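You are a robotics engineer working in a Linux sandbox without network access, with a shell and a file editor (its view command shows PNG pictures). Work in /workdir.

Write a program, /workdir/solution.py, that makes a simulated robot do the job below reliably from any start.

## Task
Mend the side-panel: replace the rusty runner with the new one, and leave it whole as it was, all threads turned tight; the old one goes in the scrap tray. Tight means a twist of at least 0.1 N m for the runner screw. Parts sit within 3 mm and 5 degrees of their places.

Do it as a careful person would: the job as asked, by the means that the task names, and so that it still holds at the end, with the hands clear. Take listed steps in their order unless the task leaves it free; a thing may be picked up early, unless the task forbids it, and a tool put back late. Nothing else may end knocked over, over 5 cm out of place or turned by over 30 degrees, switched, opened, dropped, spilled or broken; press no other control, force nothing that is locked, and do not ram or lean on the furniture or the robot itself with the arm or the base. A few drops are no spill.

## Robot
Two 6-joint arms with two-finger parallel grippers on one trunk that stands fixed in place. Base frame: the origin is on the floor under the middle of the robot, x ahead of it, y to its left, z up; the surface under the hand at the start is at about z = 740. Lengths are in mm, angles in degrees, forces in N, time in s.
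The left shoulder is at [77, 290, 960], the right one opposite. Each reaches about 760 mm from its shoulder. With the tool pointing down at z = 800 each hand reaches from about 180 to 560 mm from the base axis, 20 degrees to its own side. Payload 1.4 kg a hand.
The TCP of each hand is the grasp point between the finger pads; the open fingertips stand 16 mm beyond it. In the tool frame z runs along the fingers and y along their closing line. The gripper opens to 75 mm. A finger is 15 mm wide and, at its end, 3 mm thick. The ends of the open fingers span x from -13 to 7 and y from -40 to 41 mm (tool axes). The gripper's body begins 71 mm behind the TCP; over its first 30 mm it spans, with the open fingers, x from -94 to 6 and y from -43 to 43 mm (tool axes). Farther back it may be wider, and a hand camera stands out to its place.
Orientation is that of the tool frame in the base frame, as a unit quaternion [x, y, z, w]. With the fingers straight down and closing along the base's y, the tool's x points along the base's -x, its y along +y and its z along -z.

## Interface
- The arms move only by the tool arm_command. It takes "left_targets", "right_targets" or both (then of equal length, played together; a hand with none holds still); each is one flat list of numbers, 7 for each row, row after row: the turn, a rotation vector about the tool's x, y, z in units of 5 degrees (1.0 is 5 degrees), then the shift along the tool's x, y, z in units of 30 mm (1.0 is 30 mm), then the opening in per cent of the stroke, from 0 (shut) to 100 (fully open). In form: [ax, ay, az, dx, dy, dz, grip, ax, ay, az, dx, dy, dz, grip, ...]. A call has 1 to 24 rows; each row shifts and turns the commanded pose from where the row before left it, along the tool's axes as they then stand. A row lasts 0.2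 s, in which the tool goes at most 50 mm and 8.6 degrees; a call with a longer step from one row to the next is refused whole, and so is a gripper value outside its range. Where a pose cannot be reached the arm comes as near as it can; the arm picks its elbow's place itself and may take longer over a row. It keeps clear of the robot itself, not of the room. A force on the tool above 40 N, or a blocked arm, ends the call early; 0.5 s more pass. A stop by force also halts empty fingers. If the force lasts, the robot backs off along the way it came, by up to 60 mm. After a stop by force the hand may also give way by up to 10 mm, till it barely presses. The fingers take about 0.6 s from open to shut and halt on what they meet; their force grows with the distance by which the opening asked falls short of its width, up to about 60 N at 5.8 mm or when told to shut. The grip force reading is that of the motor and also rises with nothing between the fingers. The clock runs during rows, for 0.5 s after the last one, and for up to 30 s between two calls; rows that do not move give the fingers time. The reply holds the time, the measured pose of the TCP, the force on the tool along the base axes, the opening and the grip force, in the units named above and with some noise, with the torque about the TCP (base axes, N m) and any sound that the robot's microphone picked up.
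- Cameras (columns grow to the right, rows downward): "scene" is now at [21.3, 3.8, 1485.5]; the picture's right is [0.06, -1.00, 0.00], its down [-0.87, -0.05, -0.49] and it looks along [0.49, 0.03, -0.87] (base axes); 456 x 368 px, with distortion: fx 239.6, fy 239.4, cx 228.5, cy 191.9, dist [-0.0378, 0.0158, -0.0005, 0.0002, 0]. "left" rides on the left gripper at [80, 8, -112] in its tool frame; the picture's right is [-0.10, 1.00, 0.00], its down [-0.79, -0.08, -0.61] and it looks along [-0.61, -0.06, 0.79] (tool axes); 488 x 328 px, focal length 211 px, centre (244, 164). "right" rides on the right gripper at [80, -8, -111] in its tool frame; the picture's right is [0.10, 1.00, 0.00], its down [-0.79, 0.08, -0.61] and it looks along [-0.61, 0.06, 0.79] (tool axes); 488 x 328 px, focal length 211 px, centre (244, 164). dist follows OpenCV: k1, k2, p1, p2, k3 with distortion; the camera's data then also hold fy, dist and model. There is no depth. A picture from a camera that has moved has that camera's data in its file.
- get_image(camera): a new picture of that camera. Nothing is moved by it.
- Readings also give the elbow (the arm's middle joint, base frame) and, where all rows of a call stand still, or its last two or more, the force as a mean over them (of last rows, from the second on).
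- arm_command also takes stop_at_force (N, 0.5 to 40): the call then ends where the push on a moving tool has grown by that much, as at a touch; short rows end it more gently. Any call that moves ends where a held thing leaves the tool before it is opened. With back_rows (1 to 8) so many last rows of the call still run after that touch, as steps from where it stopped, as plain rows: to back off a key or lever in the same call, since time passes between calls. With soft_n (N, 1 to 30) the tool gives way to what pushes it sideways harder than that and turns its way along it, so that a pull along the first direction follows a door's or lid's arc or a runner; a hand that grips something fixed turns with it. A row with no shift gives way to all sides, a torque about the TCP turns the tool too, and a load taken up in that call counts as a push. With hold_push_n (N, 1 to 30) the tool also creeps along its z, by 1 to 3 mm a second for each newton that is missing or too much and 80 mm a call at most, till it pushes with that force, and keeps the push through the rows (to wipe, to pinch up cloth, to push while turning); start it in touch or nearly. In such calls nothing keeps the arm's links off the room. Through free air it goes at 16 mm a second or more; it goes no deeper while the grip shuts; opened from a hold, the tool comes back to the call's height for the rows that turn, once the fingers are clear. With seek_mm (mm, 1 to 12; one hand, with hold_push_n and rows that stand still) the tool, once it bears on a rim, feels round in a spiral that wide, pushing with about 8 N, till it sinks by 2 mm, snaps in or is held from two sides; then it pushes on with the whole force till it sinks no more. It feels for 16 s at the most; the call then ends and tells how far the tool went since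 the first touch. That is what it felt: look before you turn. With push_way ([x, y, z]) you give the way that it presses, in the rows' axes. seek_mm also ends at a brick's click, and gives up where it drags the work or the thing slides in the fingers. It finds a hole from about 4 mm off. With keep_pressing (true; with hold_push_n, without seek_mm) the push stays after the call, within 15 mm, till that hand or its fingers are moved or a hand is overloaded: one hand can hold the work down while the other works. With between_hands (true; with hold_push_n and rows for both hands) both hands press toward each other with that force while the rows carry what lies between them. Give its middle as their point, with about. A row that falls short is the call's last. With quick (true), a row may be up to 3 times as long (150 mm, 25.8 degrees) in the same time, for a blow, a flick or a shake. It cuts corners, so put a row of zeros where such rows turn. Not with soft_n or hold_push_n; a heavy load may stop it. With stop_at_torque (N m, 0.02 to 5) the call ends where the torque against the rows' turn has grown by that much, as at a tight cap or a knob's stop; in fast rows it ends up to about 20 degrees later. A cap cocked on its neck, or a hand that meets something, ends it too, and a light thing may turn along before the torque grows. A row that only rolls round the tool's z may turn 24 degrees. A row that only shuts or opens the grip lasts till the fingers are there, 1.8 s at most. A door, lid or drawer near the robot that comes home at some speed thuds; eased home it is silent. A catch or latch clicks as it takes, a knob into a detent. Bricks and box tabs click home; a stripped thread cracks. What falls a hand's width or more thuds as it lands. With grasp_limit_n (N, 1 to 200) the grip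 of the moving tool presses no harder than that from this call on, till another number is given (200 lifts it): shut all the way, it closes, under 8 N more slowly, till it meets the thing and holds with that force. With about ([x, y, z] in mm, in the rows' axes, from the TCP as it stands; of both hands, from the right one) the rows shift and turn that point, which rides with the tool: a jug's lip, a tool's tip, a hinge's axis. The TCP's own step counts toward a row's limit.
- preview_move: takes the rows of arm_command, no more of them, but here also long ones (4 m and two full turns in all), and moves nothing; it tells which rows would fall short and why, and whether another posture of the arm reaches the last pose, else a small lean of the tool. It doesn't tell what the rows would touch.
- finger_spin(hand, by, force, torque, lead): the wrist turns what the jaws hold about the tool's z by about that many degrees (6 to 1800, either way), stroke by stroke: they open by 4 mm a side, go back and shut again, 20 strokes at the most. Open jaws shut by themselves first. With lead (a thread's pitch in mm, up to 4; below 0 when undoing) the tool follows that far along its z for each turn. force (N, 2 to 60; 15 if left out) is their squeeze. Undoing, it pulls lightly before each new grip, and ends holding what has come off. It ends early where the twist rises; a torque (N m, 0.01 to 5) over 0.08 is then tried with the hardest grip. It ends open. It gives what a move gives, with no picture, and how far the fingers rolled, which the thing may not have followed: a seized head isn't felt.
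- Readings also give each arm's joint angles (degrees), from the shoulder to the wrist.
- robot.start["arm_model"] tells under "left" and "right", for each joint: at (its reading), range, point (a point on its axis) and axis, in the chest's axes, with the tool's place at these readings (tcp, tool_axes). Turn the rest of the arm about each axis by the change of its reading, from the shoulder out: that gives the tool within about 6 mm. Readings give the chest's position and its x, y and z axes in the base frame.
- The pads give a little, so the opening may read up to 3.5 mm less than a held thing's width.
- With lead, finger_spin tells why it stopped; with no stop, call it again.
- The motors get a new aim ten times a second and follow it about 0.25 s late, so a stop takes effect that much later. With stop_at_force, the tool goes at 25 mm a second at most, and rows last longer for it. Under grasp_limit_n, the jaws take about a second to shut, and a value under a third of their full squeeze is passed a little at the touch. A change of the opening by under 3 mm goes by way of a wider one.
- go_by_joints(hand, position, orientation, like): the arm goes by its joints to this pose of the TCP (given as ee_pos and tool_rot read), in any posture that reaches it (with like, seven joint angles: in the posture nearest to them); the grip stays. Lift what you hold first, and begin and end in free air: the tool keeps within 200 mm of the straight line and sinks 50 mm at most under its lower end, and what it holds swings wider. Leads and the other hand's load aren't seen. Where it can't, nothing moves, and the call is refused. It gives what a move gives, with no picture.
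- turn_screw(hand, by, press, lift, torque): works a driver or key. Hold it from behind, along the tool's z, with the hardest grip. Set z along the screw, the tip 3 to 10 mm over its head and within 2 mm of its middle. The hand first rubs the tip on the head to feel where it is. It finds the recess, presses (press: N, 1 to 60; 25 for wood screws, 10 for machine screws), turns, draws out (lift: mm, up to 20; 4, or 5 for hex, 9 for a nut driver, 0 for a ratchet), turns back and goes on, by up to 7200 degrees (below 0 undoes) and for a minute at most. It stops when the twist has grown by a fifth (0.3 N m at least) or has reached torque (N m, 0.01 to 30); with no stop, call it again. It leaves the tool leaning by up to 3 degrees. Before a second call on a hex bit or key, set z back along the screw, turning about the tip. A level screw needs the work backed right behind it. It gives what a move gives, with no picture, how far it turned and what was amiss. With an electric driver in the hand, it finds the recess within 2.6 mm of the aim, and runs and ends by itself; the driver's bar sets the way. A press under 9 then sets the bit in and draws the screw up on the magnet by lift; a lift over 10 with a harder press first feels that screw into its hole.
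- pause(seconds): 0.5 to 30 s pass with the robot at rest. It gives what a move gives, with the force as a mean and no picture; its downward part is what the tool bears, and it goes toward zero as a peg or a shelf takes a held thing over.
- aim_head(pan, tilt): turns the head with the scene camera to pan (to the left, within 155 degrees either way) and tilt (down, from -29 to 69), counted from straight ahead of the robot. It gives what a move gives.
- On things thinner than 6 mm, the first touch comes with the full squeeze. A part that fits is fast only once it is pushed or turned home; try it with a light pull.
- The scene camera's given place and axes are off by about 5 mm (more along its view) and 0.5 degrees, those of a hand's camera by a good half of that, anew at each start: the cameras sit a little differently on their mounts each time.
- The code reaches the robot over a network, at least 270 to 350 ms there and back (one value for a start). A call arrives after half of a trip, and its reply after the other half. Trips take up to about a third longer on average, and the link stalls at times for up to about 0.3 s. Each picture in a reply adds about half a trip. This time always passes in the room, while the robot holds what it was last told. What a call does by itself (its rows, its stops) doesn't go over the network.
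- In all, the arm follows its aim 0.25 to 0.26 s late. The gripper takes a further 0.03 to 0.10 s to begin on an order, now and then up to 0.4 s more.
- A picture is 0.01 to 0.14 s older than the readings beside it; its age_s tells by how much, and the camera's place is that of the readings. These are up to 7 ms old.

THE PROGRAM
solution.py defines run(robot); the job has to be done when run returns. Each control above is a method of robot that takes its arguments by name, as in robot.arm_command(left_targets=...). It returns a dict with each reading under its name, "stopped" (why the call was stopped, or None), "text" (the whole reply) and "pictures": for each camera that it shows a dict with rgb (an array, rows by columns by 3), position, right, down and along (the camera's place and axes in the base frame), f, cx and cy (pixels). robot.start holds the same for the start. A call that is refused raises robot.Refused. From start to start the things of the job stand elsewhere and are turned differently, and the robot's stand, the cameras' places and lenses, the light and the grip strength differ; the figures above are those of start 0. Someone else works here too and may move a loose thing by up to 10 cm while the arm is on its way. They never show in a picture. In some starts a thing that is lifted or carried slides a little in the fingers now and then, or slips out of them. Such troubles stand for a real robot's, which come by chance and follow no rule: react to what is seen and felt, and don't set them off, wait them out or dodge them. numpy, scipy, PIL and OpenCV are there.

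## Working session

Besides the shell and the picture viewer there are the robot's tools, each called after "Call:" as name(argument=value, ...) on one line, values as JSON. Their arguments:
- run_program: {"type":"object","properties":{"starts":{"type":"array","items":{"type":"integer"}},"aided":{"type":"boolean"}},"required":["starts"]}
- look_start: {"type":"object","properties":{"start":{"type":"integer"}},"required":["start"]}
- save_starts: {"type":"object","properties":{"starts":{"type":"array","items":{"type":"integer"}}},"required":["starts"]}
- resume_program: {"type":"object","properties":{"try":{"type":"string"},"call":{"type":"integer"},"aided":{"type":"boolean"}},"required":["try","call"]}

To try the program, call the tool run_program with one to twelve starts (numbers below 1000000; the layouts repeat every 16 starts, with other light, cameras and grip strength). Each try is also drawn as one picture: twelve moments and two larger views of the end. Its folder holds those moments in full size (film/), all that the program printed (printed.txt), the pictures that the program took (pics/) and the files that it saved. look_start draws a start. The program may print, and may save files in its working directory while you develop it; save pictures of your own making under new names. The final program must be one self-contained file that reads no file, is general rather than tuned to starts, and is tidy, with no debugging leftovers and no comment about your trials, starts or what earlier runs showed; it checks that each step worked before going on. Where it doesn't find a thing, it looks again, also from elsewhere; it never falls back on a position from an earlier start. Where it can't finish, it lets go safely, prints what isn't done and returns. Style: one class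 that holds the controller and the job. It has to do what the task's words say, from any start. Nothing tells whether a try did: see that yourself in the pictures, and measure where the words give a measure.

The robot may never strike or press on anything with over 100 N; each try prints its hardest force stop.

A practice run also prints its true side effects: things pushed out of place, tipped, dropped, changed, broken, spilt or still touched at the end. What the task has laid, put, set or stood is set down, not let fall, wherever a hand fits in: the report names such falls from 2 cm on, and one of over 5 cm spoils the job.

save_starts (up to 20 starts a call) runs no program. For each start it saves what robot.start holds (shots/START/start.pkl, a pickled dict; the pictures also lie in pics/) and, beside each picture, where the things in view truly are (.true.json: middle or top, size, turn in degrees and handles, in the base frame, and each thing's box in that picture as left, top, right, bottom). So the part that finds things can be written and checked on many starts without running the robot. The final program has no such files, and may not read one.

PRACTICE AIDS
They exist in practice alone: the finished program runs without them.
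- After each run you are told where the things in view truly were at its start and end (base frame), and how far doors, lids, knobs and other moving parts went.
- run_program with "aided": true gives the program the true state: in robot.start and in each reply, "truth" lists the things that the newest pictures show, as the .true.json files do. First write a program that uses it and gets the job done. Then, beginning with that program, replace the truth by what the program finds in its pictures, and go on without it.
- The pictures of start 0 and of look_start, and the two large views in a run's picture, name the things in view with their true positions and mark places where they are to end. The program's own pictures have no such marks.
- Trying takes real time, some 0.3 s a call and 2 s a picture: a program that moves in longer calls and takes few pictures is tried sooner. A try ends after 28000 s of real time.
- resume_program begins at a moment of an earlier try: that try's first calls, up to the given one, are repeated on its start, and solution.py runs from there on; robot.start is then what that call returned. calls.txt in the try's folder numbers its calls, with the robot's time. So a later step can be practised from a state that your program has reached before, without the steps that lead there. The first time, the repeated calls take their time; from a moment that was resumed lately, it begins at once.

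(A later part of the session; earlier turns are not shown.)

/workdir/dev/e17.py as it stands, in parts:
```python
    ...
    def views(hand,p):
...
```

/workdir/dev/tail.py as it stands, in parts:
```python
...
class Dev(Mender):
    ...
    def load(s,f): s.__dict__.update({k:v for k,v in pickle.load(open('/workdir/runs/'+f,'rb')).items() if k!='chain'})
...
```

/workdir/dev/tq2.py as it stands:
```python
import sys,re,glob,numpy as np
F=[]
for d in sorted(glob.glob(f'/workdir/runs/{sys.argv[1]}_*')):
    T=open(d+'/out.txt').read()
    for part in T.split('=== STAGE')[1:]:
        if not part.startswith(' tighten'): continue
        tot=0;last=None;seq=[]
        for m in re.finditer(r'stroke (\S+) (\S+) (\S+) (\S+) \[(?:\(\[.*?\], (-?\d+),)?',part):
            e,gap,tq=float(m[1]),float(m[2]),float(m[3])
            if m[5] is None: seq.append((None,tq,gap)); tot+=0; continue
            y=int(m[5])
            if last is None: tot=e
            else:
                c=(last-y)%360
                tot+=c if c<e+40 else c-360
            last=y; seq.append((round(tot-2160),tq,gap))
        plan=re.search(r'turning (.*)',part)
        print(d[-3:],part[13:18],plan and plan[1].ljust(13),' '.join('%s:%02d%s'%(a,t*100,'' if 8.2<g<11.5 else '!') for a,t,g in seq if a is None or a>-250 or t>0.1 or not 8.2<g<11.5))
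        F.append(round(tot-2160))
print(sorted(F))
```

```bash
cd /workdir; tail -60 runs/030_start109/out.txt | cut -c1-260; echo; echo ======; tail -60 runs/030_start141/out.txt | cut -c1-260
```

```text
#419 t=880 stroke 199 9.7 0.02 864 [([-25, -85, 27], 146, 0)]
#420 t=883    back [-0.16 -0.49 -0.93] 0.4 [-0.56 -3.12  0.  ] True
#422 t=887 stroke 199 9.0 -0.02 864 [([-25, -85, 26], -56, 0)]
#423 t=890    back [ 1.01  0.33 -0.48] 0.2 [-0.86 -3.22  0.  ] True
#425 t=894 stroke 199 9.0 0.04 864 [([-25, -85, 26], 105, 0)]
#426 t=897    back [-0.28  1.1  -0.67] -1.1 [-0.78 -3.55  0.  ] True
#428 t=901 stroke 198 9.0 0.24 864 [([-25, -85, 25], -92, 0)]
#429 t=904    back [ 0.27  0.96 -0.83] -0.7 [-0.86 -3.84  0.  ] True
#431 t=908 stroke 198 9.0 0.16 666 [([-25, -85, 25], -119, 0)]
#432 t=911    back [-0.34 -5.24 -1.15] 4.5 [-0.75 -2.34  0.  ] True
#434 t=915 STOPPED stopped in row 7 (right hand): the held thing left the tool; the commanded pose is now the measured one
#434 t=915 stroke 102 0.0 -0.01 468 [([-25, -85, 25], -124, 0)]
#437 t=926 MOVED oak side-panel [540.0, -70.0, 767.0] [540.0, -71.0, 772.0]
#438 t=928    lag [ 0.22 -0.47 -0.92 -0.11  0.36 -0.09] [-0.31 -4.51 -0.13  0.62 -0.1  -0.7 ]
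#439 t=928 look r 173/484 w2 False [-0.1 -1.  -9. ]
#440 t=933    lag [ 0.28 -0.71 -0.76 -0.    0.12 -0.1 ] [-1.69 -1.43 -0.97  0.26 -0.29 -0.34]
#441 t=936    lag [ 0.29 -0.89 -0.35 -0.37  0.24  0.  ] [-0.37 -0.25 -0.17  0.21  0.03 -0.08]
#441 t=936   settled 2 0.46
#444 t=942 stroke 197 9.2 0.35 468 [([-25, -86, 35], -138, 2)]
#445 t=945    back [-2.28  3.4   8.55] -4.1 [-0.07 -3.36  0.  ] False
#446 t=947    lag [ 0.17 -0.75 -0.66 -0.07  0.14 -0.17] [ 0.46 -0.11 -0.38  0.   -0.11 -0.05]
#447 t=947 look r 167/490 w2 False [-0.2 -0.6 -9.7]
#448 t=953    lag [ 0.21 -1.01 -0.15 -0.38  0.16 -0.15] [-0.2   0.66  0.    0.05 -0.01 -0.06]
#448 t=953   settled 1 0.67
#451 t=958 stroke 199 7.1 -0.07 271 [([-25, -86, 35], -141, 2)]
#456 t=971    lag [ 0.15 -0.61 -0.77  0.04  0.21  0.15] [ 0.7   0.08  0.31 -0.16  0.01  0.38]
#457 t=971 look r 173/485 w2 False [ 0.3 -0.8 -9.6]
#458 t=976    lag [-0.04 -0.64 -0.89  0.12  0.02 -0.24] [ 1.14 -0.48 -0.81  0.08 -0.17 -0.07]
#459 t=979    lag [ 0.18 -0.42 -0.89  0.08  0.13 -0.08] [-0.59  0.14  1.76 -0.22  0.01 -0.03]
#459 t=979   settled 2 1.19
#462 t=984 stroke 199 7.1 -0.08 271 [([-25, -86, 35], -143, 2)]
#467 t=997    lag [ 0.01 -0.69 -0.66  0.04  0.1  -0.28] [ 0.7   0.47 -0.78  0.04 -0.02 -0.07]
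#468 t=997 look r 211/544 w2 False [ 0.1 -0.7 -9. ]
#469 t=1002    lag [ 0.07 -0.82 -0.19 -0.33  0.09 -0.25] [-0.12  0.77  0.76  0.03 -0.01 -0.07]
#469 t=1002   settled 1 0.87
#472 t=1008 stroke 198 9.0 0.1 271 [([-25, -86, 35], -154, 2)]
#473 t=1011    back [-3.47 -0.3   8.39] -1.4 [ 0.97 -3.27  0.  ] False
#474 t=1014    lag [ 0.15 -1.32  0.67 -0.91  0.09 -0.09] [-0.86  1.18  0.26  0.2   0.04  0.01]
#475 t=1014 look r 208/537 w2 False [  0.4  -0.7 -10. ]
#476 t=1019    lag [ 0.13 -0.58 -0.45 -0.24  0.14  0.04] [ 0.4  -0.6   1.07 -0.2   0.01  0.22]
#476 t=1019   settled 1 0.71
#479 t=1025 STOPPED stopped in row 8 (right hand): the held thing left the tool; the commanded pose is now the measured one
#479 t=1025 stroke 181 0.0 0.02 271 [([-25, -85, 35], -156, 2)]
#483 t=1040    lag [ 0.14 -0.21 -1.43  1.19  0.29 -0.24] [-0.12  1.42 -0.91 -0.9   0.01 -0.01]
#484 t=1040 look r 188/534 w2 False [ -0.2  -0.1 -10.9]
#484 t=1040 PRINT Could not tighten the first screw: the jig and the panel no longer look as they should.
#484 t=1040 WITHDRAW None
#487 t=1050 turning right 14 100
#489 t=1057    lag [ 0.3  -0.74 -0.4   0.45  0.35 -0.07] [-1.2   1.5   0.17 -0.18  0.11 -0.04]
#490 t=1057 look r 179/487 w2 False [ 2.6 -0.3 -9.8]
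#490 t=1057 PRINT Could not tighten the first screw: the jig and the panel no longer look as they should.
#490 t=1057 WITHDRAW None
#493 t=1067 turning right 14 100
#495 t=1075    lag [ 0.3  -0.48 -0.51  0.74  0.41 -0.15] [-0.22  1.85  1.55 -0.49  0.02  0.  ]
#496 t=1075 look r 197/540 w2 False [ 0.  -1.  -8.1]
#496 t=1075 PRINT Could not tighten the first screw: the jig and the panel no longer look as they should.
#496 t=1075 WITHDRAW None
#499 t=1085 KEEP
#499 t=1085 PRINT Not done: tighten the first screw, tighten the second screw, tighten the third screw, take the hands away.
#499 t=1085 PRINT real s 1617

======
#651 t=1359 MOVED oak side-panel [540.0, -70.0, 766.0] [538.0, -69.0, 773.0]
#651 t=1359    lag [0. 0. 0. 0. 0. 0.] [ -0.58 -12.15   9.91   2.64  -1.49   9.36]
#652 t=1359 look l 197/542 w2 False [ 1.   0.3 -3.6]
#653 t=1364    lag [0. 0. 0. 0. 0. 0.] [  6.18  14.21 -11.38  -3.85   2.36  -8.47]
#654 t=1366    lag [-0.19 -0.31  0.78 -1.78  0.28  0.19] [-4.55 -2.06  1.75  0.73 -1.04 -0.68]
#655 t=1369    lag [-0.19 -0.11  0.25 -1.39  0.2   0.29] [-2.02 -1.35  0.21  0.3  -0.31 -0.35]
#656 t=1372    lag [-0.06  0.21 -0.17 -1.05  0.26  0.37] [ 0.35 -1.    0.7  -0.06 -0.03 -0.04]
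#656 t=1372   settled 4 1.04
#659 t=1377 stroke 99 8.6 0.11 864 [([-28, 105, 37], -33, 2)]
#660 t=1379    back [  8.2  -13.83  10.84] -3.1 [-11.73   0.32   0.  ] False
#661 t=1382 MOVED oak side-panel [539.0, -69.0, 773.0] [539.0, -70.0, 778.0]
#661 t=1382    lag [0. 0. 0. 0. 0. 0.] [ -2.09 -14.75   2.97   4.07  -1.27   3.33]
#662 t=1382 look l 181/556 w2 False [-0.2 -1.  -0.2]
#663 t=1387 MOVED oak side-panel [539.0, -70.0, 778.0] [539.0, -69.0, 773.0]
#663 t=1387    lag [-0.33  0.15 -0.77  4.71  1.55  3.71] [ 3.99 14.94 -2.88 -4.15  1.26 -3.01]
#664 t=1390    lag [-0.41 -0.06 -0.42  4.32  1.47  3.94] [ 0.9   5.68 -1.07 -1.44  0.44 -1.58]
#665 t=1393    lag [-0.61 -0.2  -0.28  4.41  1.55  3.55] [-0.92  4.46 -0.58 -0.76  0.18 -0.42]
#666 t=1395    lag [-0.6  -0.47 -0.02  4.13  1.29  3.77] [-0.48  0.54 -1.42  0.08  0.09 -0.44]
#666 t=1395   settled 4 0.78
#669 t=1400 stroke 94 9.1 0.19 765 [([-26, 106, 37], -93, 2)]
#670 t=1403    back [ 2.04  5.32 11.48] -3.7 [-12.34  -1.18   0.  ] False
#671 t=1406    lag [-0.44  0.52 -1.51  4.94  1.58  3.96] [ 0.2  -1.12  1.31 -0.33  0.01 -0.14]
#672 t=1406 look l 180/499 w2 False [ 0.8  1.1 -3.2]
#673 t=1410    lag [-0.56  0.3  -0.81  4.98  1.43  3.54] [ 1.85  2.62  1.37 -0.46  0.45  0.37]
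#674 t=1413    lag [-0.51 -0.22  0.46  3.48  1.63  3.51] [-0.61  1.29 -2.16 -0.01 -0.18  0.27]
#675 t=1416    lag [-0.57 -0.42  0.05  3.81  1.45  3.5 ] [-2.07 -0.32 -3.96  0.29 -0.11 -0.  ]
#676 t=1419    lag [-0.55 -0.27 -0.3   4.19  1.45  3.74] [-0.54 -0.22 -1.93 -0.01  0.07 -0.18]
#676 t=1419   settled 4 0.84
#679 t=1424 stroke 94 9.1 0.17 671 [([-28, 106, 37], -95, 2)]
#680 t=1426    back [ 2.07  4.49 11.33] -3.5 [-12.96  -2.52   0.  ] False
#681 t=1429    lag [-0.56 -0.1  -0.16  4.06  1.42  3.75] [ 0.79  0.38  1.11 -0.12  0.16 -0.05]
#682 t=1429 look l 179/498 w2 False [ 0.9  1.2 -3.7]
#683 t=1434    lag [-0.52 -0.27 -0.72  4.56  1.52  3.68] [-1.56 -0.66 -3.09  0.07 -0.16  0.03]
#684 t=1436    lag [-0.49 -0.45  0.02  4.    1.5   3.69] [ 0.63  0.1   0.19  0.05 -0.05  0.04]
#684 t=1436   settled 2 0.55
#687 t=1441 stroke 95 9.0 0.22 576 [([-28, 107, 37], -98, 2)]
#688 t=1444    back [ 2.63  3.87 11.5 ] -3.8 [-13.75  -3.68   0.  ] False
#689 t=1446    lag [-0.52 -0.56  0.31  3.51  1.55  3.48] [-0.56 -0.34  0.59  0.21 -0.25  0.12]
#690 t=1446 look l 182/504 w2 False [ 0.5  1.2 -3.4]
#691 t=1451    lag [-0.61 -0.55  0.09  4.03  1.47  3.57] [-0.15  1.08 -0.6  -0.12  0.16 -0.05]
#691 t=1451   settled 1 1.14
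#694 t=1456 stroke 95 9.0 0.13 482 [([-28, 107, 37], -100, 2)]
#695 t=1459    back [ 1.71  3.18 11.46] -2.7 [-14.26  -4.64   0.  ] False
#696 t=1462    lag [-0.48 -0.54  0.34  3.84  1.37  3.64] [ 1.57 -0.22  0.43  0.01  0.18  0.04]
#697 t=1462 look l 184/509 w2 False [ 0.6  0.8 -2.9]
#697 t=1462 PRINT Could not tighten the third screw: the jig and the panel no longer look as they should.
#697 t=1462 WITHDRAW None
#700 t=1470 turning left 18 40
#702 t=1478    lag [-0.47 -0.6   0.33  3.59  1.63  3.53] [-0.96 -0.39 -0.03  0.01 -0.34  0.07]
#703 t=1478 look l 216/580 w2 False [ 0.5  0.7 -3.6]
#703 t=1478 PRINT Could not tighten the third screw: the jig and the panel no longer look as they should.
#703 t=1478 WITHDRAW None
#706 t=1486 turning left 18 40
#708 t=1493    lag [-0.53  0.04 -0.34  4.06  1.65  3.66] [ 0.86  0.63  2.55 -0.31  0.33 -0.09]
#709 t=1493 look l 212/579 w2 False [ 0.9  0.2 -2.2]
#709 t=1493 PRINT Could not tighten the third screw: the jig and the panel no longer look as they should.
#709 t=1493 WITHDRAW None
#712 t=1502 KEEP
#712 t=1502 PRINT Not done: tighten the third screw, take the hands away.
#712 t=1502 PRINT real s 2325
```

```bash
cd /workdir; cat > dev/insp.py <<'EOF'
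import pickle,sys,numpy as np
np.set_printoptions(precision=2,suppress=True,linewidth=220)
run,h,a,b=sys.argv[1],sys.argv[2],int(sys.argv[3]),int(sys.argv[4])
L=pickle.load(open(f'runs/{run}/log.pkl','rb'))
for i in range(a,b+1):
    n,r=L[i]
    tr=[(t['name'][:8],t.get('centre'),t.get('tilt')) for t in r.get('truth') or [] if t['name'] in('oak side-panel','runner')]
    print(i,n,'t=%.1f'%r['time_s'],r.get(h+'_ee_pos'),'F',r.get(h+'_ft_force'),'T',r.get(h+'_wrist_torque'),'gap',r.get(h+'_finger_gap'),r.get(h+'_grasp_force'),str(r.get('stopped'))[:50],tr)
EOF
python3 dev/insp.py 030_start109 right 426 442; python3 dev/insp.py 030_start141 left 630 663; grep -n "^#6[0-5]" runs/030_start141/out.txt | cut -c1-200
```

```text
426 arm_command t=897.2 [516.1, -156.3, 786.6] F [-2.1, 0.4, 0.6] T [0.0, 0.03, -0.05] gap 20.2 0.2 None [('runner', [515.0, -70.0, 773.0], 0), ('oak side', [540.0, -70.0, 766.0], 0)]
427 arm_command t=898.5 [516.0, -156.4, 786.5] F [-2.7, 0.2, 1.9] T [-0.07, -0.04, 0.02] gap 9.0 50.8 None [('runner', [515.0, -70.0, 773.0], 0), ('oak side', [540.0, -70.0, 766.0], 0)]
428 arm_command t=901.2 [515.4, -149.3, 786.7] F [-2.0, -1.4, -0.1] T [-0.01, -0.02, 0.24] gap 9.0 50.9 None [('runner', [515.0, -69.0, 773.0], 0), ('oak side', [540.0, -70.0, 766.0], 0)]
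429 arm_command t=904.3 [516.6, -156.3, 786.4] F [-4.0, -0.3, 0.9] T [-0.01, -0.07, -0.03] gap 20.2 0.1 None [('runner', [515.0, -69.0, 773.0], 0), ('oak side', [540.0, -70.0, 766.0], 0)]
430 arm_command t=905.6 [516.2, -156.8, 786.6] F [-1.5, 0.6, 2.1] T [0.03, 0.12, -0.06] gap 9.0 51.5 None [('runner', [515.0, -69.0, 773.0], 0), ('oak side', [540.0, -70.0, 766.0], 0)]
431 arm_command t=908.2 [515.7, -150.0, 786.6] F [-3.3, -0.5, 0.0] T [0.0, -0.01, 0.16] gap 9.0 51.4 None [('runner', [515.0, -69.0, 773.0], 0), ('oak side', [540.0, -70.0, 766.0], 0)]
432 arm_command t=911.3 [515.6, -161.3, 786.1] F [-4.2, -0.8, 1.7] T [-0.01, -0.06, -0.02] gap 20.2 0.0 None [('runner', [515.0, -69.0, 773.0], 0), ('oak side', [540.0, -70.0, 766.0], 0)]
433 arm_command t=912.5 [518.9, -160.2, 786.5] F [0.6, -0.1, 1.8] T [-0.09, 0.03, 0.04] gap 8.8 51.2 None [('runner', [515.0, -69.0, 773.0], 0), ('oak side', [540.0, -70.0, 766.0], 0)]
434 arm_command t=914.7 [501.6, -161.9, 787.2] F [-0.7, 1.3, -0.7] T [-0.01, 0.05, -0.01] gap 0.0 37.7 stopped in row 7 (right hand): the held thing left [('runner', [515.0, -69.0, 773.0], 0), ('oak side', [540.0, -70.0, 766.0], 0)]
435 arm_command t=920.6 [502.5, -160.9, 787.3] F [-0.3, 0.8, -0.4] T [0.02, 0.07, -0.28] gap 14.3 0.0 None [('runner', [515.0, -70.0, 773.0], 0), ('oak side', [540.0, -70.0, 766.0], 0)]
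436 arm_command t=921.9 [502.1, -161.0, 791.2] F [0.7, 0.4, -5.0] T [0.02, 0.01, -0.23] gap 15.5 0.0 None [('runner', [515.0, -69.0, 775.0], 0), ('oak side', [540.0, -70.0, 767.0], 0)]
437 arm_command t=925.7 [518.6, -157.5, 837.1] F [0.4, 0.6, -0.2] T [-0.04, 0.0, -0.02] gap 19.9 0.0 None [('runner', [515.0, -70.0, 779.0], 2), ('oak side', [540.0, -71.0, 772.0], 2)]
438 arm_command t=928.4 [519.4, -154.0, 809.6] F [0.8, 0.3, 0.1] T [-0.01, 0.01, 0.02] gap 19.9 0.0 None [('runner', [515.0, -70.0, 779.0], 2), ('oak side', [540.0, -71.0, 772.0], 2)]
630 arm_command t=1317.7 [511.7, 33.5, 786.3] F [0.7, 0.2, 2.9] T [-0.02, 0.03, -0.01] gap 9.6 51.1 None [('runner', [515.0, -70.0, 773.0], 0), ('oak side', [540.0, -70.0, 766.0], 0)]
631 arm_command t=1319.6 [515.1, 39.9, 786.1] F [-5.0, 0.6, 0.2] T [0.06, 0.01, 0.06] gap 9.6 50.6 None [('runner', [515.0, -70.0, 773.0], 0), ('oak side', [540.0, -70.0, 766.0], 0)]
632 arm_command t=1321.7 [513.1, 33.8, 786.1] F [-2.6, 1.9, 0.5] T [0.01, -0.05, -0.06] gap 19.5 0.2 None [('runner', [515.0, -70.0, 773.0], 0), ('oak side', [540.0, -70.0, 766.0], 0)]
633 arm_command t=1323.0 [512.9, 33.5, 786.4] F [0.3, 0.4, 2.4] T [0.06, -0.08, -0.01] gap 9.6 50.8 None [('runner', [515.0, -70.0, 773.0], 0), ('oak side', [540.0, -70.0, 766.0], 0)]
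634 arm_command t=1324.9 [515.3, 38.7, 786.0] F [-4.4, 0.4, 2.5] T [-0.03, 0.07, 0.06] gap 9.6 51.2 None [('runner', [515.0, -70.0, 773.0], 0), ('oak side', [540.0, -70.0, 766.0], 0)]
635 arm_command t=1327.5 [510.3, 35.8, 786.3] F [-1.0, 1.7, 2.1] T [0.0, 0.03, -0.04] gap 19.7 0.4 None [('runner', [515.0, -70.0, 773.0], 0), ('oak side', [540.0, -70.0, 766.0], 0)]
636 arm_command t=1328.8 [511.0, 33.5, 786.5] F [0.5, 1.4, 0.8] T [0.01, 0.03, -0.02] gap 9.4 51.4 None [('runner', [515.0, -70.0, 773.0], 0), ('oak side', [540.0, -70.0, 766.0], 0)]
637 arm_command t=1330.6 [514.4, 40.3, 786.2] F [-6.1, 2.0, 1.5] T [0.01, 0.03, 0.06] gap 9.4 50.4 None [('runner', [515.0, -70.0, 773.0], 0), ('oak side', [540.0, -70.0, 766.0], 0)]
638 arm_command t=1333.3 [510.6, 36.4, 786.0] F [-2.9, 2.2, 0.0] T [0.0, 0.02, -0.03] gap 20.3 0.1 None [('runner', [515.0, -70.0, 773.0], 0), ('oak side', [540.0, -70.0, 766.0], 0)]
639 arm_command t=1334.6 [511.6, 33.8, 786.4] F [-0.8, 0.8, 2.2] T [-0.07, -0.07, 0.0] gap 9.4 51.2 None [('runner', [515.0, -70.0, 773.0], 0), ('oak side', [540.0, -70.0, 766.0], 0)]
640 arm_command t=1336.4 [514.9, 39.9, 785.8] F [-6.3, 0.5, 3.2] T [0.15, 0.01, 0.04] gap 9.4 50.7 None [('runner', [515.0, -70.0, 773.0], 0), ('oak side', [540.0, -70.0, 766.0], 0)]
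641 arm_command t=1338.7 [509.2, 33.9, 786.3] F [-0.1, -0.5, 1.3] T [0.02, 0.03, -0.04] gap 20.3 0.1 None [('runner', [515.0, -70.0, 773.0], 0), ('oak side', [540.0, -70.0, 766.0], 0)]
642 arm_command t=1340.0 [509.9, 33.5, 786.3] F [-3.5, 2.4, 1.3] T [0.08, -0.08, 0.0] gap 9.0 51.1 None [('runner', [515.0, -70.0, 773.0], 0), ('oak side', [540.0, -70.0, 766.0], 0)]
643 arm_command t=1341.9 [514.4, 41.6, 786.0] F [-6.4, 1.5, 2.0] T [0.01, -0.17, 0.02] gap 9.0 51.0 None [('runner', [515.0, -70.0, 773.0], 0), ('oak side', [540.0, -70.0, 766.0], 0)]
644 arm_command t=1344.6 [508.8, 35.8, 785.9] F [-4.3, 2.9, 1.3] T [-0.03, -0.01, -0.06] gap 20.2 0.1 None [('runner', [515.0, -70.0, 773.0], 0), ('oak side', [540.0, -70.0, 766.0], 0)]
645 arm_command t=1345.8 [509.9, 33.1, 786.5] F [0.1, 0.9, 1.6] T [-0.01, 0.06, -0.02] gap 9.1 51.4 None [('runner', [515.0, -70.0, 773.0], 0), ('oak side', [540.0, -70.0, 766.0], 0)]
646 arm_command t=1347.7 [514.4, 41.2, 786.1] F [-5.7, 1.0, 1.8] T [0.15, 0.05, 0.05] gap 9.1 51.1 None [('runner', [515.0, -70.0, 773.0], 0), ('oak side', [540.0, -70.0, 766.0], 0)]
647 arm_command t=1350.0 [516.4, 34.4, 786.1] F [-3.4, 2.7, 1.3] T [0.02, 0.0, -0.05] gap 20.2 0.2 None [('runner', [515.0, -70.0, 773.0], 0), ('oak side', [540.0, -70.0, 766.0], 0)]
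648 arm_command t=1351.3 [515.3, 34.9, 786.5] F [-2.0, 2.4, 1.7] T [-0.02, -0.05, 0.02] gap 9.4 51.1 None [('runner', [515.0, -70.0, 773.0], 0), ('oak side', [540.0, -70.0, 766.0], 0)]
649 arm_command t=1353.2 [515.3, 35.9, 786.1] F [-2.8, 0.3, 1.5] T [0.03, 0.03, 0.06] gap 9.4 50.3 None [('runner', [515.0, -70.0, 773.0], 0), ('oak side', [540.0, -70.0, 766.0], 0)]
650 arm_command t=1355.9 [522.6, 26.4, 787.8] F [1.9, 2.8, -0.4] T [-0.55, -0.9, -2.5] gap 21.1 4.4 None [('runner', [515.0, -70.0, 773.0], 0), ('oak side', [540.0, -70.0, 766.0], 0)]
651 arm_command t=1358.6 [520.6, 26.0, 800.1] F [5.0, -2.6, 2.3] T [0.1, -0.19, -1.46] gap 20.6 0.8 None [('runner', [513.0, -70.0, 780.0], 2), ('oak side', [538.0, -69.0, 773.0], 2)]
37:#60 t=140    lag [ 0.12 -0.93 -0.44  0.49  0.15  0.45] [ 0.17  0.67 -0.7  -0.21  0.01  0.17]
38:#62 t=144    lag [ 0.15 -1.15 -0.04  0.38  0.31  0.49] [ 0.14 -0.89 -0.09  0.11 -0.12 -0.01]
39:#62 t=144   settled 1 0.94
40:#65 t=149 stroke 139 9.1 -0.05 2286 [([-25, 10, 26], 49, 0)]
444:#600 t=1260 stroke 99 9.4 0.03 864 [([-25, 105, 30], 75, 0)]
445:#601 t=1262    back [ 0.9   2.58 -0.12] -1.7 [-9.27 -1.58  0.  ] True
446:#603 t=1265 stroke 100 9.4 0.06 864 [([-25, 105, 29], -24, 0)]
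447:#604 t=1268    back [2.3  1.79 0.02] -2.8 [-9.96 -2.12  0.  ] True
448:#606 t=1271 stroke 100 9.6 0.05 864 [([-25, 105, 29], -123, 0)]
449:#607 t=1274    back [-0.09  1.    0.08] -0.2 [-9.93 -2.42  0.  ] True
450:#609 t=1277 stroke 100 9.4 0.02 864 [([-25, 105, 29], 139, 0)]
451:#610 t=1280    back [-2.14  1.14 -0.5 ] 1.6 [-9.29 -2.76  0.  ] True
452:#612 t=1283 stroke 100 9.4 0.06 864 [([-25, 105, 29], 39, 0)]
453:#613 t=1286    back [-6.06 -0.08 -0.2 ] 5.7 [-7.79 -2.74  0.  ] False
454:#614 t=1288    lag [ 0.02  0.28 -1.49  0.39  0.8   0.49] [ 1.32 -0.15  2.23 -0.1   0.   -0.07]
455:#616 t=1292    lag [-0.01 -0.03 -1.38  0.33  0.76  0.51] [-0.68 -0.4  -1.12  0.17 -0.13 -0.14]
456:#616 t=1292   settled 1 0.77
457:#619 t=1297 stroke 99 9.4 0.09 864 [([-25, 105, 28], -60, 0)]
458:#620 t=1300    back [ 2.34 -0.31 -1.22] -2.1 [-8.49 -2.65  0.  ] True
459:#622 t=1303 stroke 100 9.4 0.03 864 [([-25, 105, 28], -156, 0)]
460:#623 t=1305    back [ 2.72  0.42 -0.93] -2.7 [-9.31 -2.77  0.  ] True
461:#625 t=1308 stroke 100 9.4 0.03 864 [([-25, 105, 28], 114, 0)]
462:#626 t=1311    back [-0.82  0.82 -1.06] 0.5 [-9.06 -3.02  0.  ] True
463:#628 t=1314 stroke 100 9.4 0.06 864 [([-25, 105, 28], 20, 0)]
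464:#629 t=1316    back [-0.29  0.61 -1.04] 0.1 [-8.98 -3.2   0.  ] True
465:#631 t=1320 stroke 99 9.6 0.06 864 [([-25, 105, 27], -78, 0)]
466:#632 t=1322    back [ 2.23 -1.34 -1.03] -1.7 [-9.64 -2.8   0.  ] True
467:#634 t=1325 stroke 100 9.6 0.06 864 [([-25, 105, 27], -171, 0)]
468:#635 t=1328    back [-0.67  0.68 -0.83] 0.4 [-9.44 -3.    0.  ] True
469:#637 t=1331 stroke 99 9.4 0.06 864 [([-25, 105, 27], 95, 0)]
470:#638 t=1333    back [-0.64  1.26 -1.12] 0.2 [-9.25 -3.38  0.  ] True
471:#640 t=1336 stroke 100 9.4 0.04 864 [([-25, 105, 26], 1, 0)]
472:#641 t=1339    back [-2.47 -1.38 -0.85] 2.8 [-8.51 -2.97  0.  ] True
473:#643 t=1342 stroke 100 9.0 0.02 864 [([-25, 105, 26], -101, 0)]
474:#644 t=1345    back [-3.45  0.4  -1.32] 3.1 [-7.48 -3.09  0.  ] True
475:#646 t=1348 stroke 99 9.1 0.05 864 [([-25, 105, 26], 163, 0)]
476:#647 t=1350    back [ 4.16 -1.38 -1.06] -3.5 [-8.73 -2.68  0.  ] True
477:#649 t=1353 stroke 100 9.4 0.06 864 [([-25, 105, 26], 64, 0)]
478:#650 t=1356    back [ 10.48 -10.28   0.72] -6.4 [-10.23  -1.18   0.  ] False
479:#651 t=1359 MOVED oak side-panel [540.0, -70.0, 766.0] [538.0, -69.0, 773.0]
480:#651 t=1359    lag [0. 0. 0. 0. 0. 0.] [ -0.58 -12.15   9.91   2.64  -1.49   9.36]
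481:#652 t=1359 look l 197/542 w2 False [ 1.   0.3 -3.6]
482:#653 t=1364    lag [0. 0. 0. 0. 0. 0.] [  6.18  14.21 -11.38  -3.85   2.36  -8.47]
483:#654 t=1366    lag [-0.19 -0.31  0.78 -1.78  0.28  0.19] [-4.55 -2.06  1.75  0.73 -1.04 -0.68]
484:#655 t=1369    lag [-0.19 -0.11  0.25 -1.39  0.2   0.29] [-2.02 -1.35  0.21  0.3  -0.31 -0.35]
485:#656 t=1372    lag [-0.06  0.21 -0.17 -1.05  0.26  0.37] [ 0.35 -1.    0.7  -0.06 -0.03 -0.04]
486:#656 t=1372   settled 4 1.04
487:#659 t=1377 stroke 99 8.6 0.11 864 [([-28, 105, 37], -33, 2)]Traceback (most recent call last):
  File "/workdir/dev/insp.py", line 8, in <module>
    print(i,n,'t=%.1f'%r['time_s'],r.get(h+'_ee_pos'),'F',r.get(h+'_ft_force'),'T',r.get(h+'_wrist_torque'),'gap',r.get(h+'_finger_gap'),r.get(h+'_grasp_force'),str(r.get('stopped'))[:50],tr)
                       ~^^^^^^^^^^
KeyError: 'time_s'
Traceback (most recent call last):
  File "/workdir/dev/insp.py", line 8, in <module>
    print(i,n,'t=%.1f'%r['time_s'],r.get(h+'_ee_pos'),'F',r.get(h+'_ft_force'),'T',r.get(h+'_wrist_torque'),'gap',r.get(h+'_finger_gap'),r.get(h+'_grasp_force'),str(r.get('stopped'))[:50],tr)
                       ~^^^^^^^^^^
KeyError: 'time_s'
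```

```bash
cd /workdir; python3 - <<'EOF'
import pickle
L=pickle.load(open('runs/030_start109/log.pkl','rb'))
for i in (434,435,436): print(i,[l for l in L[i][1]['text'].splitlines() if not l.startswith(('left','chest','head','truth'))][:14],'\n')
EOF
sed -n 433,439p runs/030_start109/calls.txt | cut -c1-400; python3 dev/tq2.py 030 | cut -c1-250; sed -n '/def joints/,/def tool(/p' src/b_arm.py
```

```text
434 ['time_s: 914.7', 'right_ee_pos: [501.6, -161.9, 787.2]', 'right_tool_rot: [-0.125, 0.987, 0.001, 0.103]', 'right_ft_force: [-0.7, 1.3, -0.7]', 'right_wrist_torque: [-0.01, 0.05, -0.01]', 'right_finger_gap: 0.0', 'right_grasp_force: 37.7', 'right_joint angles: [17.8, 50.6, 0.0, 75.6, 42.2, 92.0, 3.1]', 'right_elbow: [273.0, -231.9, 1127.9]', "right joints allow a turn about the tool's z of: [120.0, -120.0]", 'stopped in row 7 (right hand): the held thing left the tool; the commanded pose is now the measured one'] 

435 ['time_s: 920.6', 'right_ee_pos: [502.5, -160.9, 787.3]', 'right_tool_rot: [-0.117, 0.988, 0.002, 0.105]', 'right_ft_force: [-0.3, 0.8, -0.4]', 'right_mean force: [-0.66, 0.04, 0.22]', 'right_wrist_torque: [0.02, 0.07, -0.28]', 'right_finger_gap: 14.3', 'right_grasp_force: 0.0', 'right_joint angles: [17.8, 50.6, 0.0, 75.5, 42.0, 92.0, 4.1]', 'right_elbow: [273.0, -232.1, 1127.1]', "right joints allow a turn about the tool's z of: [120.0, -120.0]"] 

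436 ['time_s: 921.9', 'right_ee_pos: [502.1, -161.0, 791.2]', 'right_tool_rot: [-0.111, 0.989, 0.003, 0.102]', 'right_ft_force: [0.7, 0.4, -5.0]', 'right_wrist_torque: [0.02, 0.01, -0.23]', 'right_finger_gap: 15.5', 'right_grasp_force: 0.0', 'right_joint angles: [17.7, 50.4, 0.0, 74.9, 43.1, 91.9, 4.7]', 'right_elbow: [273.0, -232.0, 1128.0]', "right joints allow a turn about the tool's z of: [110.0, -120.0]"] 

433 912.5 s arm_command
434 914.7 s arm_command
435 920.6 s arm_command
436 921.9 s arm_command
437 925.7 s arm_command
438 928.4 s arm_command
439 928.7 s get_image
101 first right 14 100  -168:-1 26:24 41:32 88:37 89:35 95:28
101 secon right 14 100  -158:02 43:21 98:19 99:17 101:25 103:26
101 third left 14 100   -209:09 -9:04 45:00! 109:06 115:01! 119:-4! 122:-4! 125:-1! 128:23 130:22 131:28 132:21 133:21
102 first right 14 100  -204:02 -5:07 13:-3! 54:28 87:16 89:26 91:21 95:14
102 secon right 14 100  -167:05 31:06 71:35 76:30 82:19 88:12 89:04! 89:09 90:-1! 90:28
102 third left 14 100   -174:04 24:11 97:28 100:26 102:24 105:20
103 first right 14 100  -171:03 30:15 91:22 105:28 107:15 108:31
103 secon left 14 90    -169:05 13:11 84:11 90:24 97:27 99:30
103 third left 14 90    -182:02 0:07 84:18 84:28 103:11 106:09 107:31 112:21 114:28
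106 first right 23 50   -1370:11 -208:07 -108:04 -8:08 37:27 40:11 41:27 77:35 78:31 78:34 78:32 78:28 78:31
106 secon left 14 100   -161:02 38:21 84:23 85:32 85:28 85:28
106 third left 14 100   -166:01 30:21 114:26 117:22 117:22 118:20
109 first right 14 100  -170:04 27:24 54:16 59:-1! 73:35 76:-7! 78:-8! 89:10 91:02!
111 first right 14 100  -88:-1 76:21 93:15 98:18 102:27 107:22
111 secon right 14 100  -248:02 -52:04 70:27 71:28 99:20 103:20 104:27
111 third right 14 100  -216:03 -28:03 82:34 92:28 98:25 99:30 100:10 104:21
122 first right 23 50   -202:04 -103:06 -4:05 32:26 36:26 37:30 38:35 38:33 39:00! 39:30 40:28 41:25 43:26
122 secon left 14 100   -170:04 23:12 77:20 77:-4! 93:11 93:12 94:24
122 third left 14 100   -161:05 39:11 108:15 108:-2! 110:21 114:14 116:21
125 first right 14 100  -174:06 25:16 80:27 85:31 85:26 87:32
125 secon right 14 70   -1882:11 -208:02 -67:07 53:30 75:18 77:14 80:26 80:17 80:22 80:16
125 third left 18 50    -206:02 -134:05 -64:04 25:14 34:19 34:05! 35:13 35:07 35:28 36:32 37:24 37:25 37:25 45:15 45:14 45:16
141 first right 14 100  -167:-2 23:28 34:11 35:10 35:-4! 66:17 84:20 86:28
141 secon right 14 70   -223:06 -84:03 43:23 79:24 88:35 89:30 89:30 91:31 91:26
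141 third left 18 50    -165:05 -66:06 31:11 91:19 93:17 96:22 98:13
t74 first right 23 50   -183:05 -84:05 16:14 38:21 61:24 62:16 79:20 79:23 85:20 85:22 85:16
t74 secon left 14 100   -186:04 15:11 97:18 97:07 98:15 100:09 101:23 103:32
t74 third left 14 100   -133:02 48:22 48:-4! 96:14 95:16 95:14 106:17
t77 first right 14 100  -173:-1 21:18 89:14 90:24 90:22 91:21
t77 secon right 14 70   -212:03 -73:06 34:24 35:-3! 74:26 74:27 75:27 80:14 81:15 82:16
t77 third left 18 50    -232:03 -138:03 -42:01 35:21 38:02! 67:31 67:25 67:19 67:27 67:26 67:21 67:21 67:25
t97 first right 14 100  -179:05 22:10 95:19 99:28 103:28 106:28 108:30
t97 secon right 14 100  -170:02 32:12 91:31 96:38 99:32 101:28
t97 third left 14 100   -159:04 39:19 96:31 104:25 106:32 107:28
[43, 45, 67, 78, 80, 82, 85, 85, 86, 87, 90, 91, 91, 91, 94, 95, 95, 98, 99, 101, 103, 103, 104, 104, 105, 106, 107, 107, 108, 108, 114, 116, 118, 133]
    def joints(self, hand):
        return self.inverse(hand, self.reading(hand), np.array(self.now[hand + "_joint angles"])[JOINTS])[0]

    def gap(self, hand):
        return self.now[hand + "_finger_gap"]

    def force(self, hand):
        return self.now[hand + "_ft_force"]

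    def jig(self, state):
        return flat(state[0], state[1], TABLE_Z + state[2], state[3])

    def slack(self, hand, state):
        return state[self.part[hand]["offset"]] + state[self.part[hand]["play"]]

    def tool_at(self, hand, angles, state):
        """Where the tool truly is, in the jig's frame, when the joints read these angles."""
        pose, bias = self.forward(hand, angles + self.slack(hand, state))[0], state[self.part[hand]["bias"]]
        return inv(self.jig(state)) @ frame(spin(bias[3:]) @ pose[:3, :3], pose[:3, 3] + bias[:3])

    def angles_for(self, hand, pose, angles):
        """What the joints read when the tool truly has this pose in the jig's frame, and the miss in mm."""
        pose, bias = self.jig(self.state) @ pose, self.state[self.part[hand]["bias"]]
        slack = self.slack(hand, self.state)
        angles, miss = self.inverse(hand, frame(spin(-bias[3:]) @ pose[:3, :3], pose[:3, 3] - bias[:3]), angles + slack)
        return angles - slack, miss

    def tool(self, hand):
```

```bash
cd /workdir; python3 - <<'EOF'
import pickle,cv2,numpy as np
V=pickle.load(open('runs/030_start109/views.pkl','rb'))
W=pickle.load(open('runs/030_start141/views.pkl','rb'))
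a=[v for v in V if v['n']<435][-1]; b=[v for v in V if v['n']>=437][0]
c=[v for v in W if v['n']<650][-1]; d=[v for v in W if v['n']>=651][0]
im=np.vstack([np.hstack([a['rgb'],b['rgb']]),np.hstack([c['rgb'],d['rgb']])])
cv2.imwrite('/tmp/a.png',cv2.resize(im[...,::-1].astype(np.uint8),None,fx=1.6,fy=1.6,interpolation=cv2.INTER_CUBIC))
EOF
```

```text
(no output)
```

View /tmp/a.png

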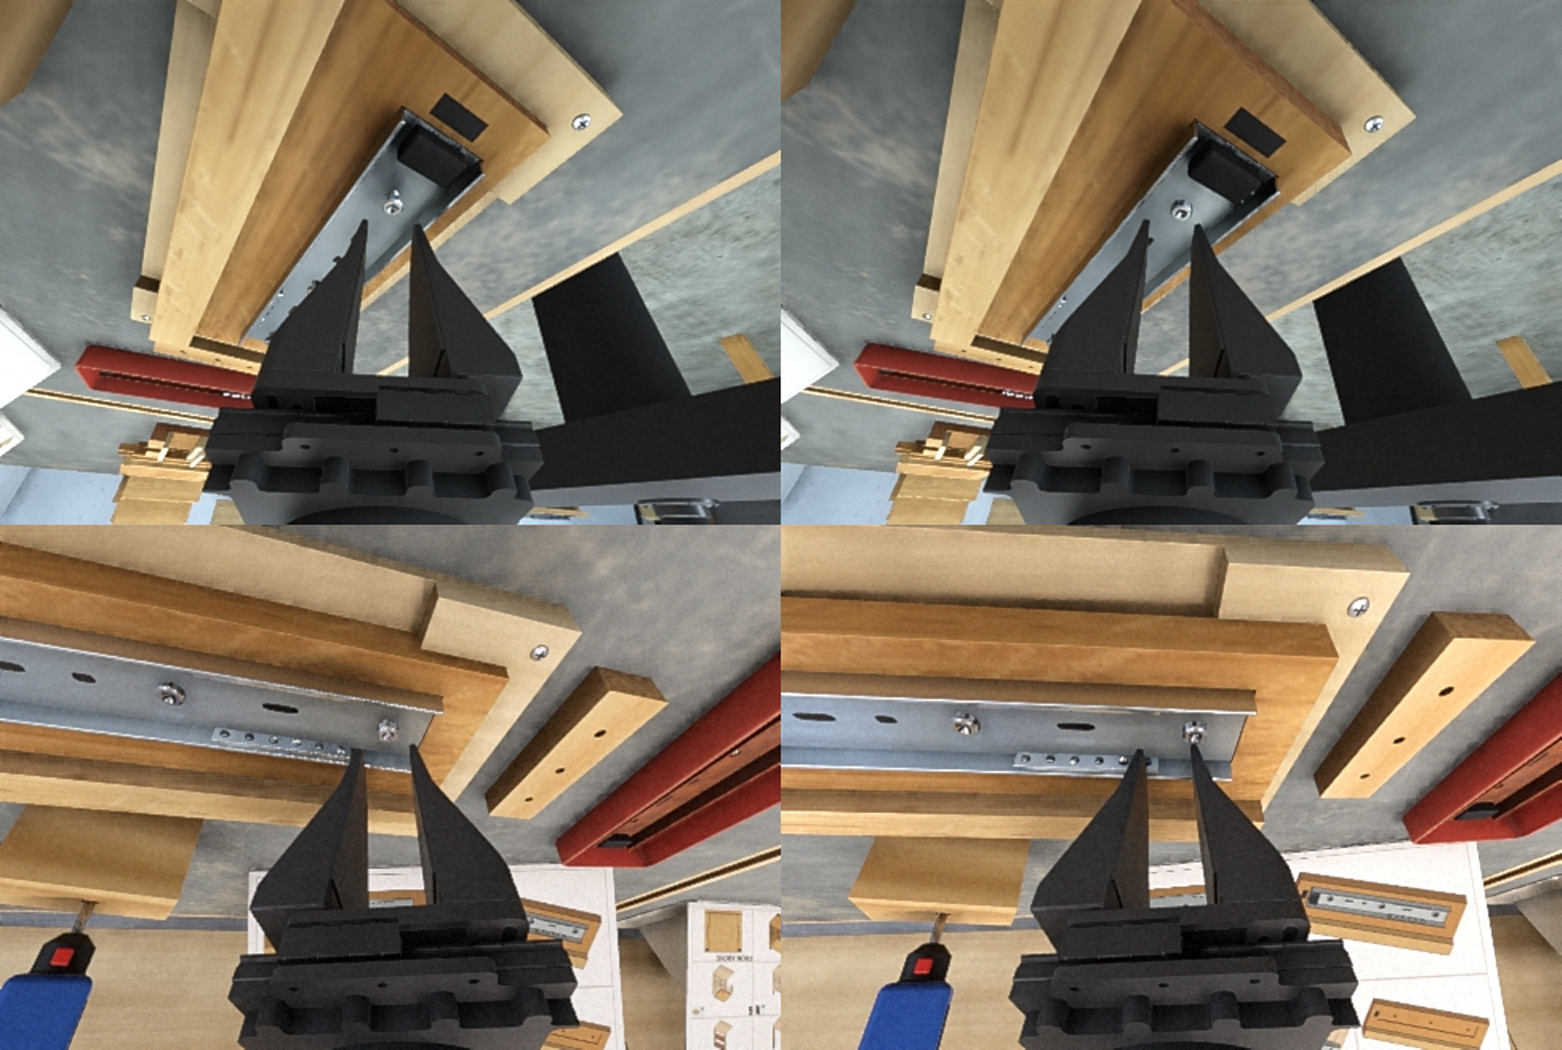

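```bash
cd /workdir; cat dev/tq2.py; ls runs | cut -c1-3 | uniq -c | tail -8
```

```text
import sys,re,glob,numpy as np
F=[]
for d in sorted(glob.glob(f'/workdir/runs/{sys.argv[1]}_*')):
    T=open(d+'/out.txt').read()
    for part in T.split('=== STAGE')[1:]:
        if not part.startswith(' tighten'): continue
        tot=0;last=None;seq=[]
        for m in re.finditer(r'stroke (\S+) (\S+) (\S+) (\S+) \[(?:\(\[.*?\], (-?\d+),)?',part):
            e,gap,tq=float(m[1]),float(m[2]),float(m[3])
            if m[5] is None: seq.append((None,tq,gap)); tot+=0; continue
            y=int(m[5])
            if last is None: tot=e
            else:
                c=(last-y)%360
                tot+=c if c<e+40 else c-360
            last=y; seq.append((round(tot-2160),tq,gap))
        plan=re.search(r'turning (.*)',part)
        print(d[-3:],part[13:18],plan and plan[1].ljust(13),' '.join('%s:%02d%s'%(a,t*100,'' if 8.2<g<11.5 else '!') for a,t,g in seq if a is None or a>-250 or t>0.1 or not 8.2<g<11.5))
        F.append(round(tot-2160))
print(sorted(F))
      4 023
      4 024
     12 025
      6 026
      4 027
      6 028
      8 029
     12 030
```

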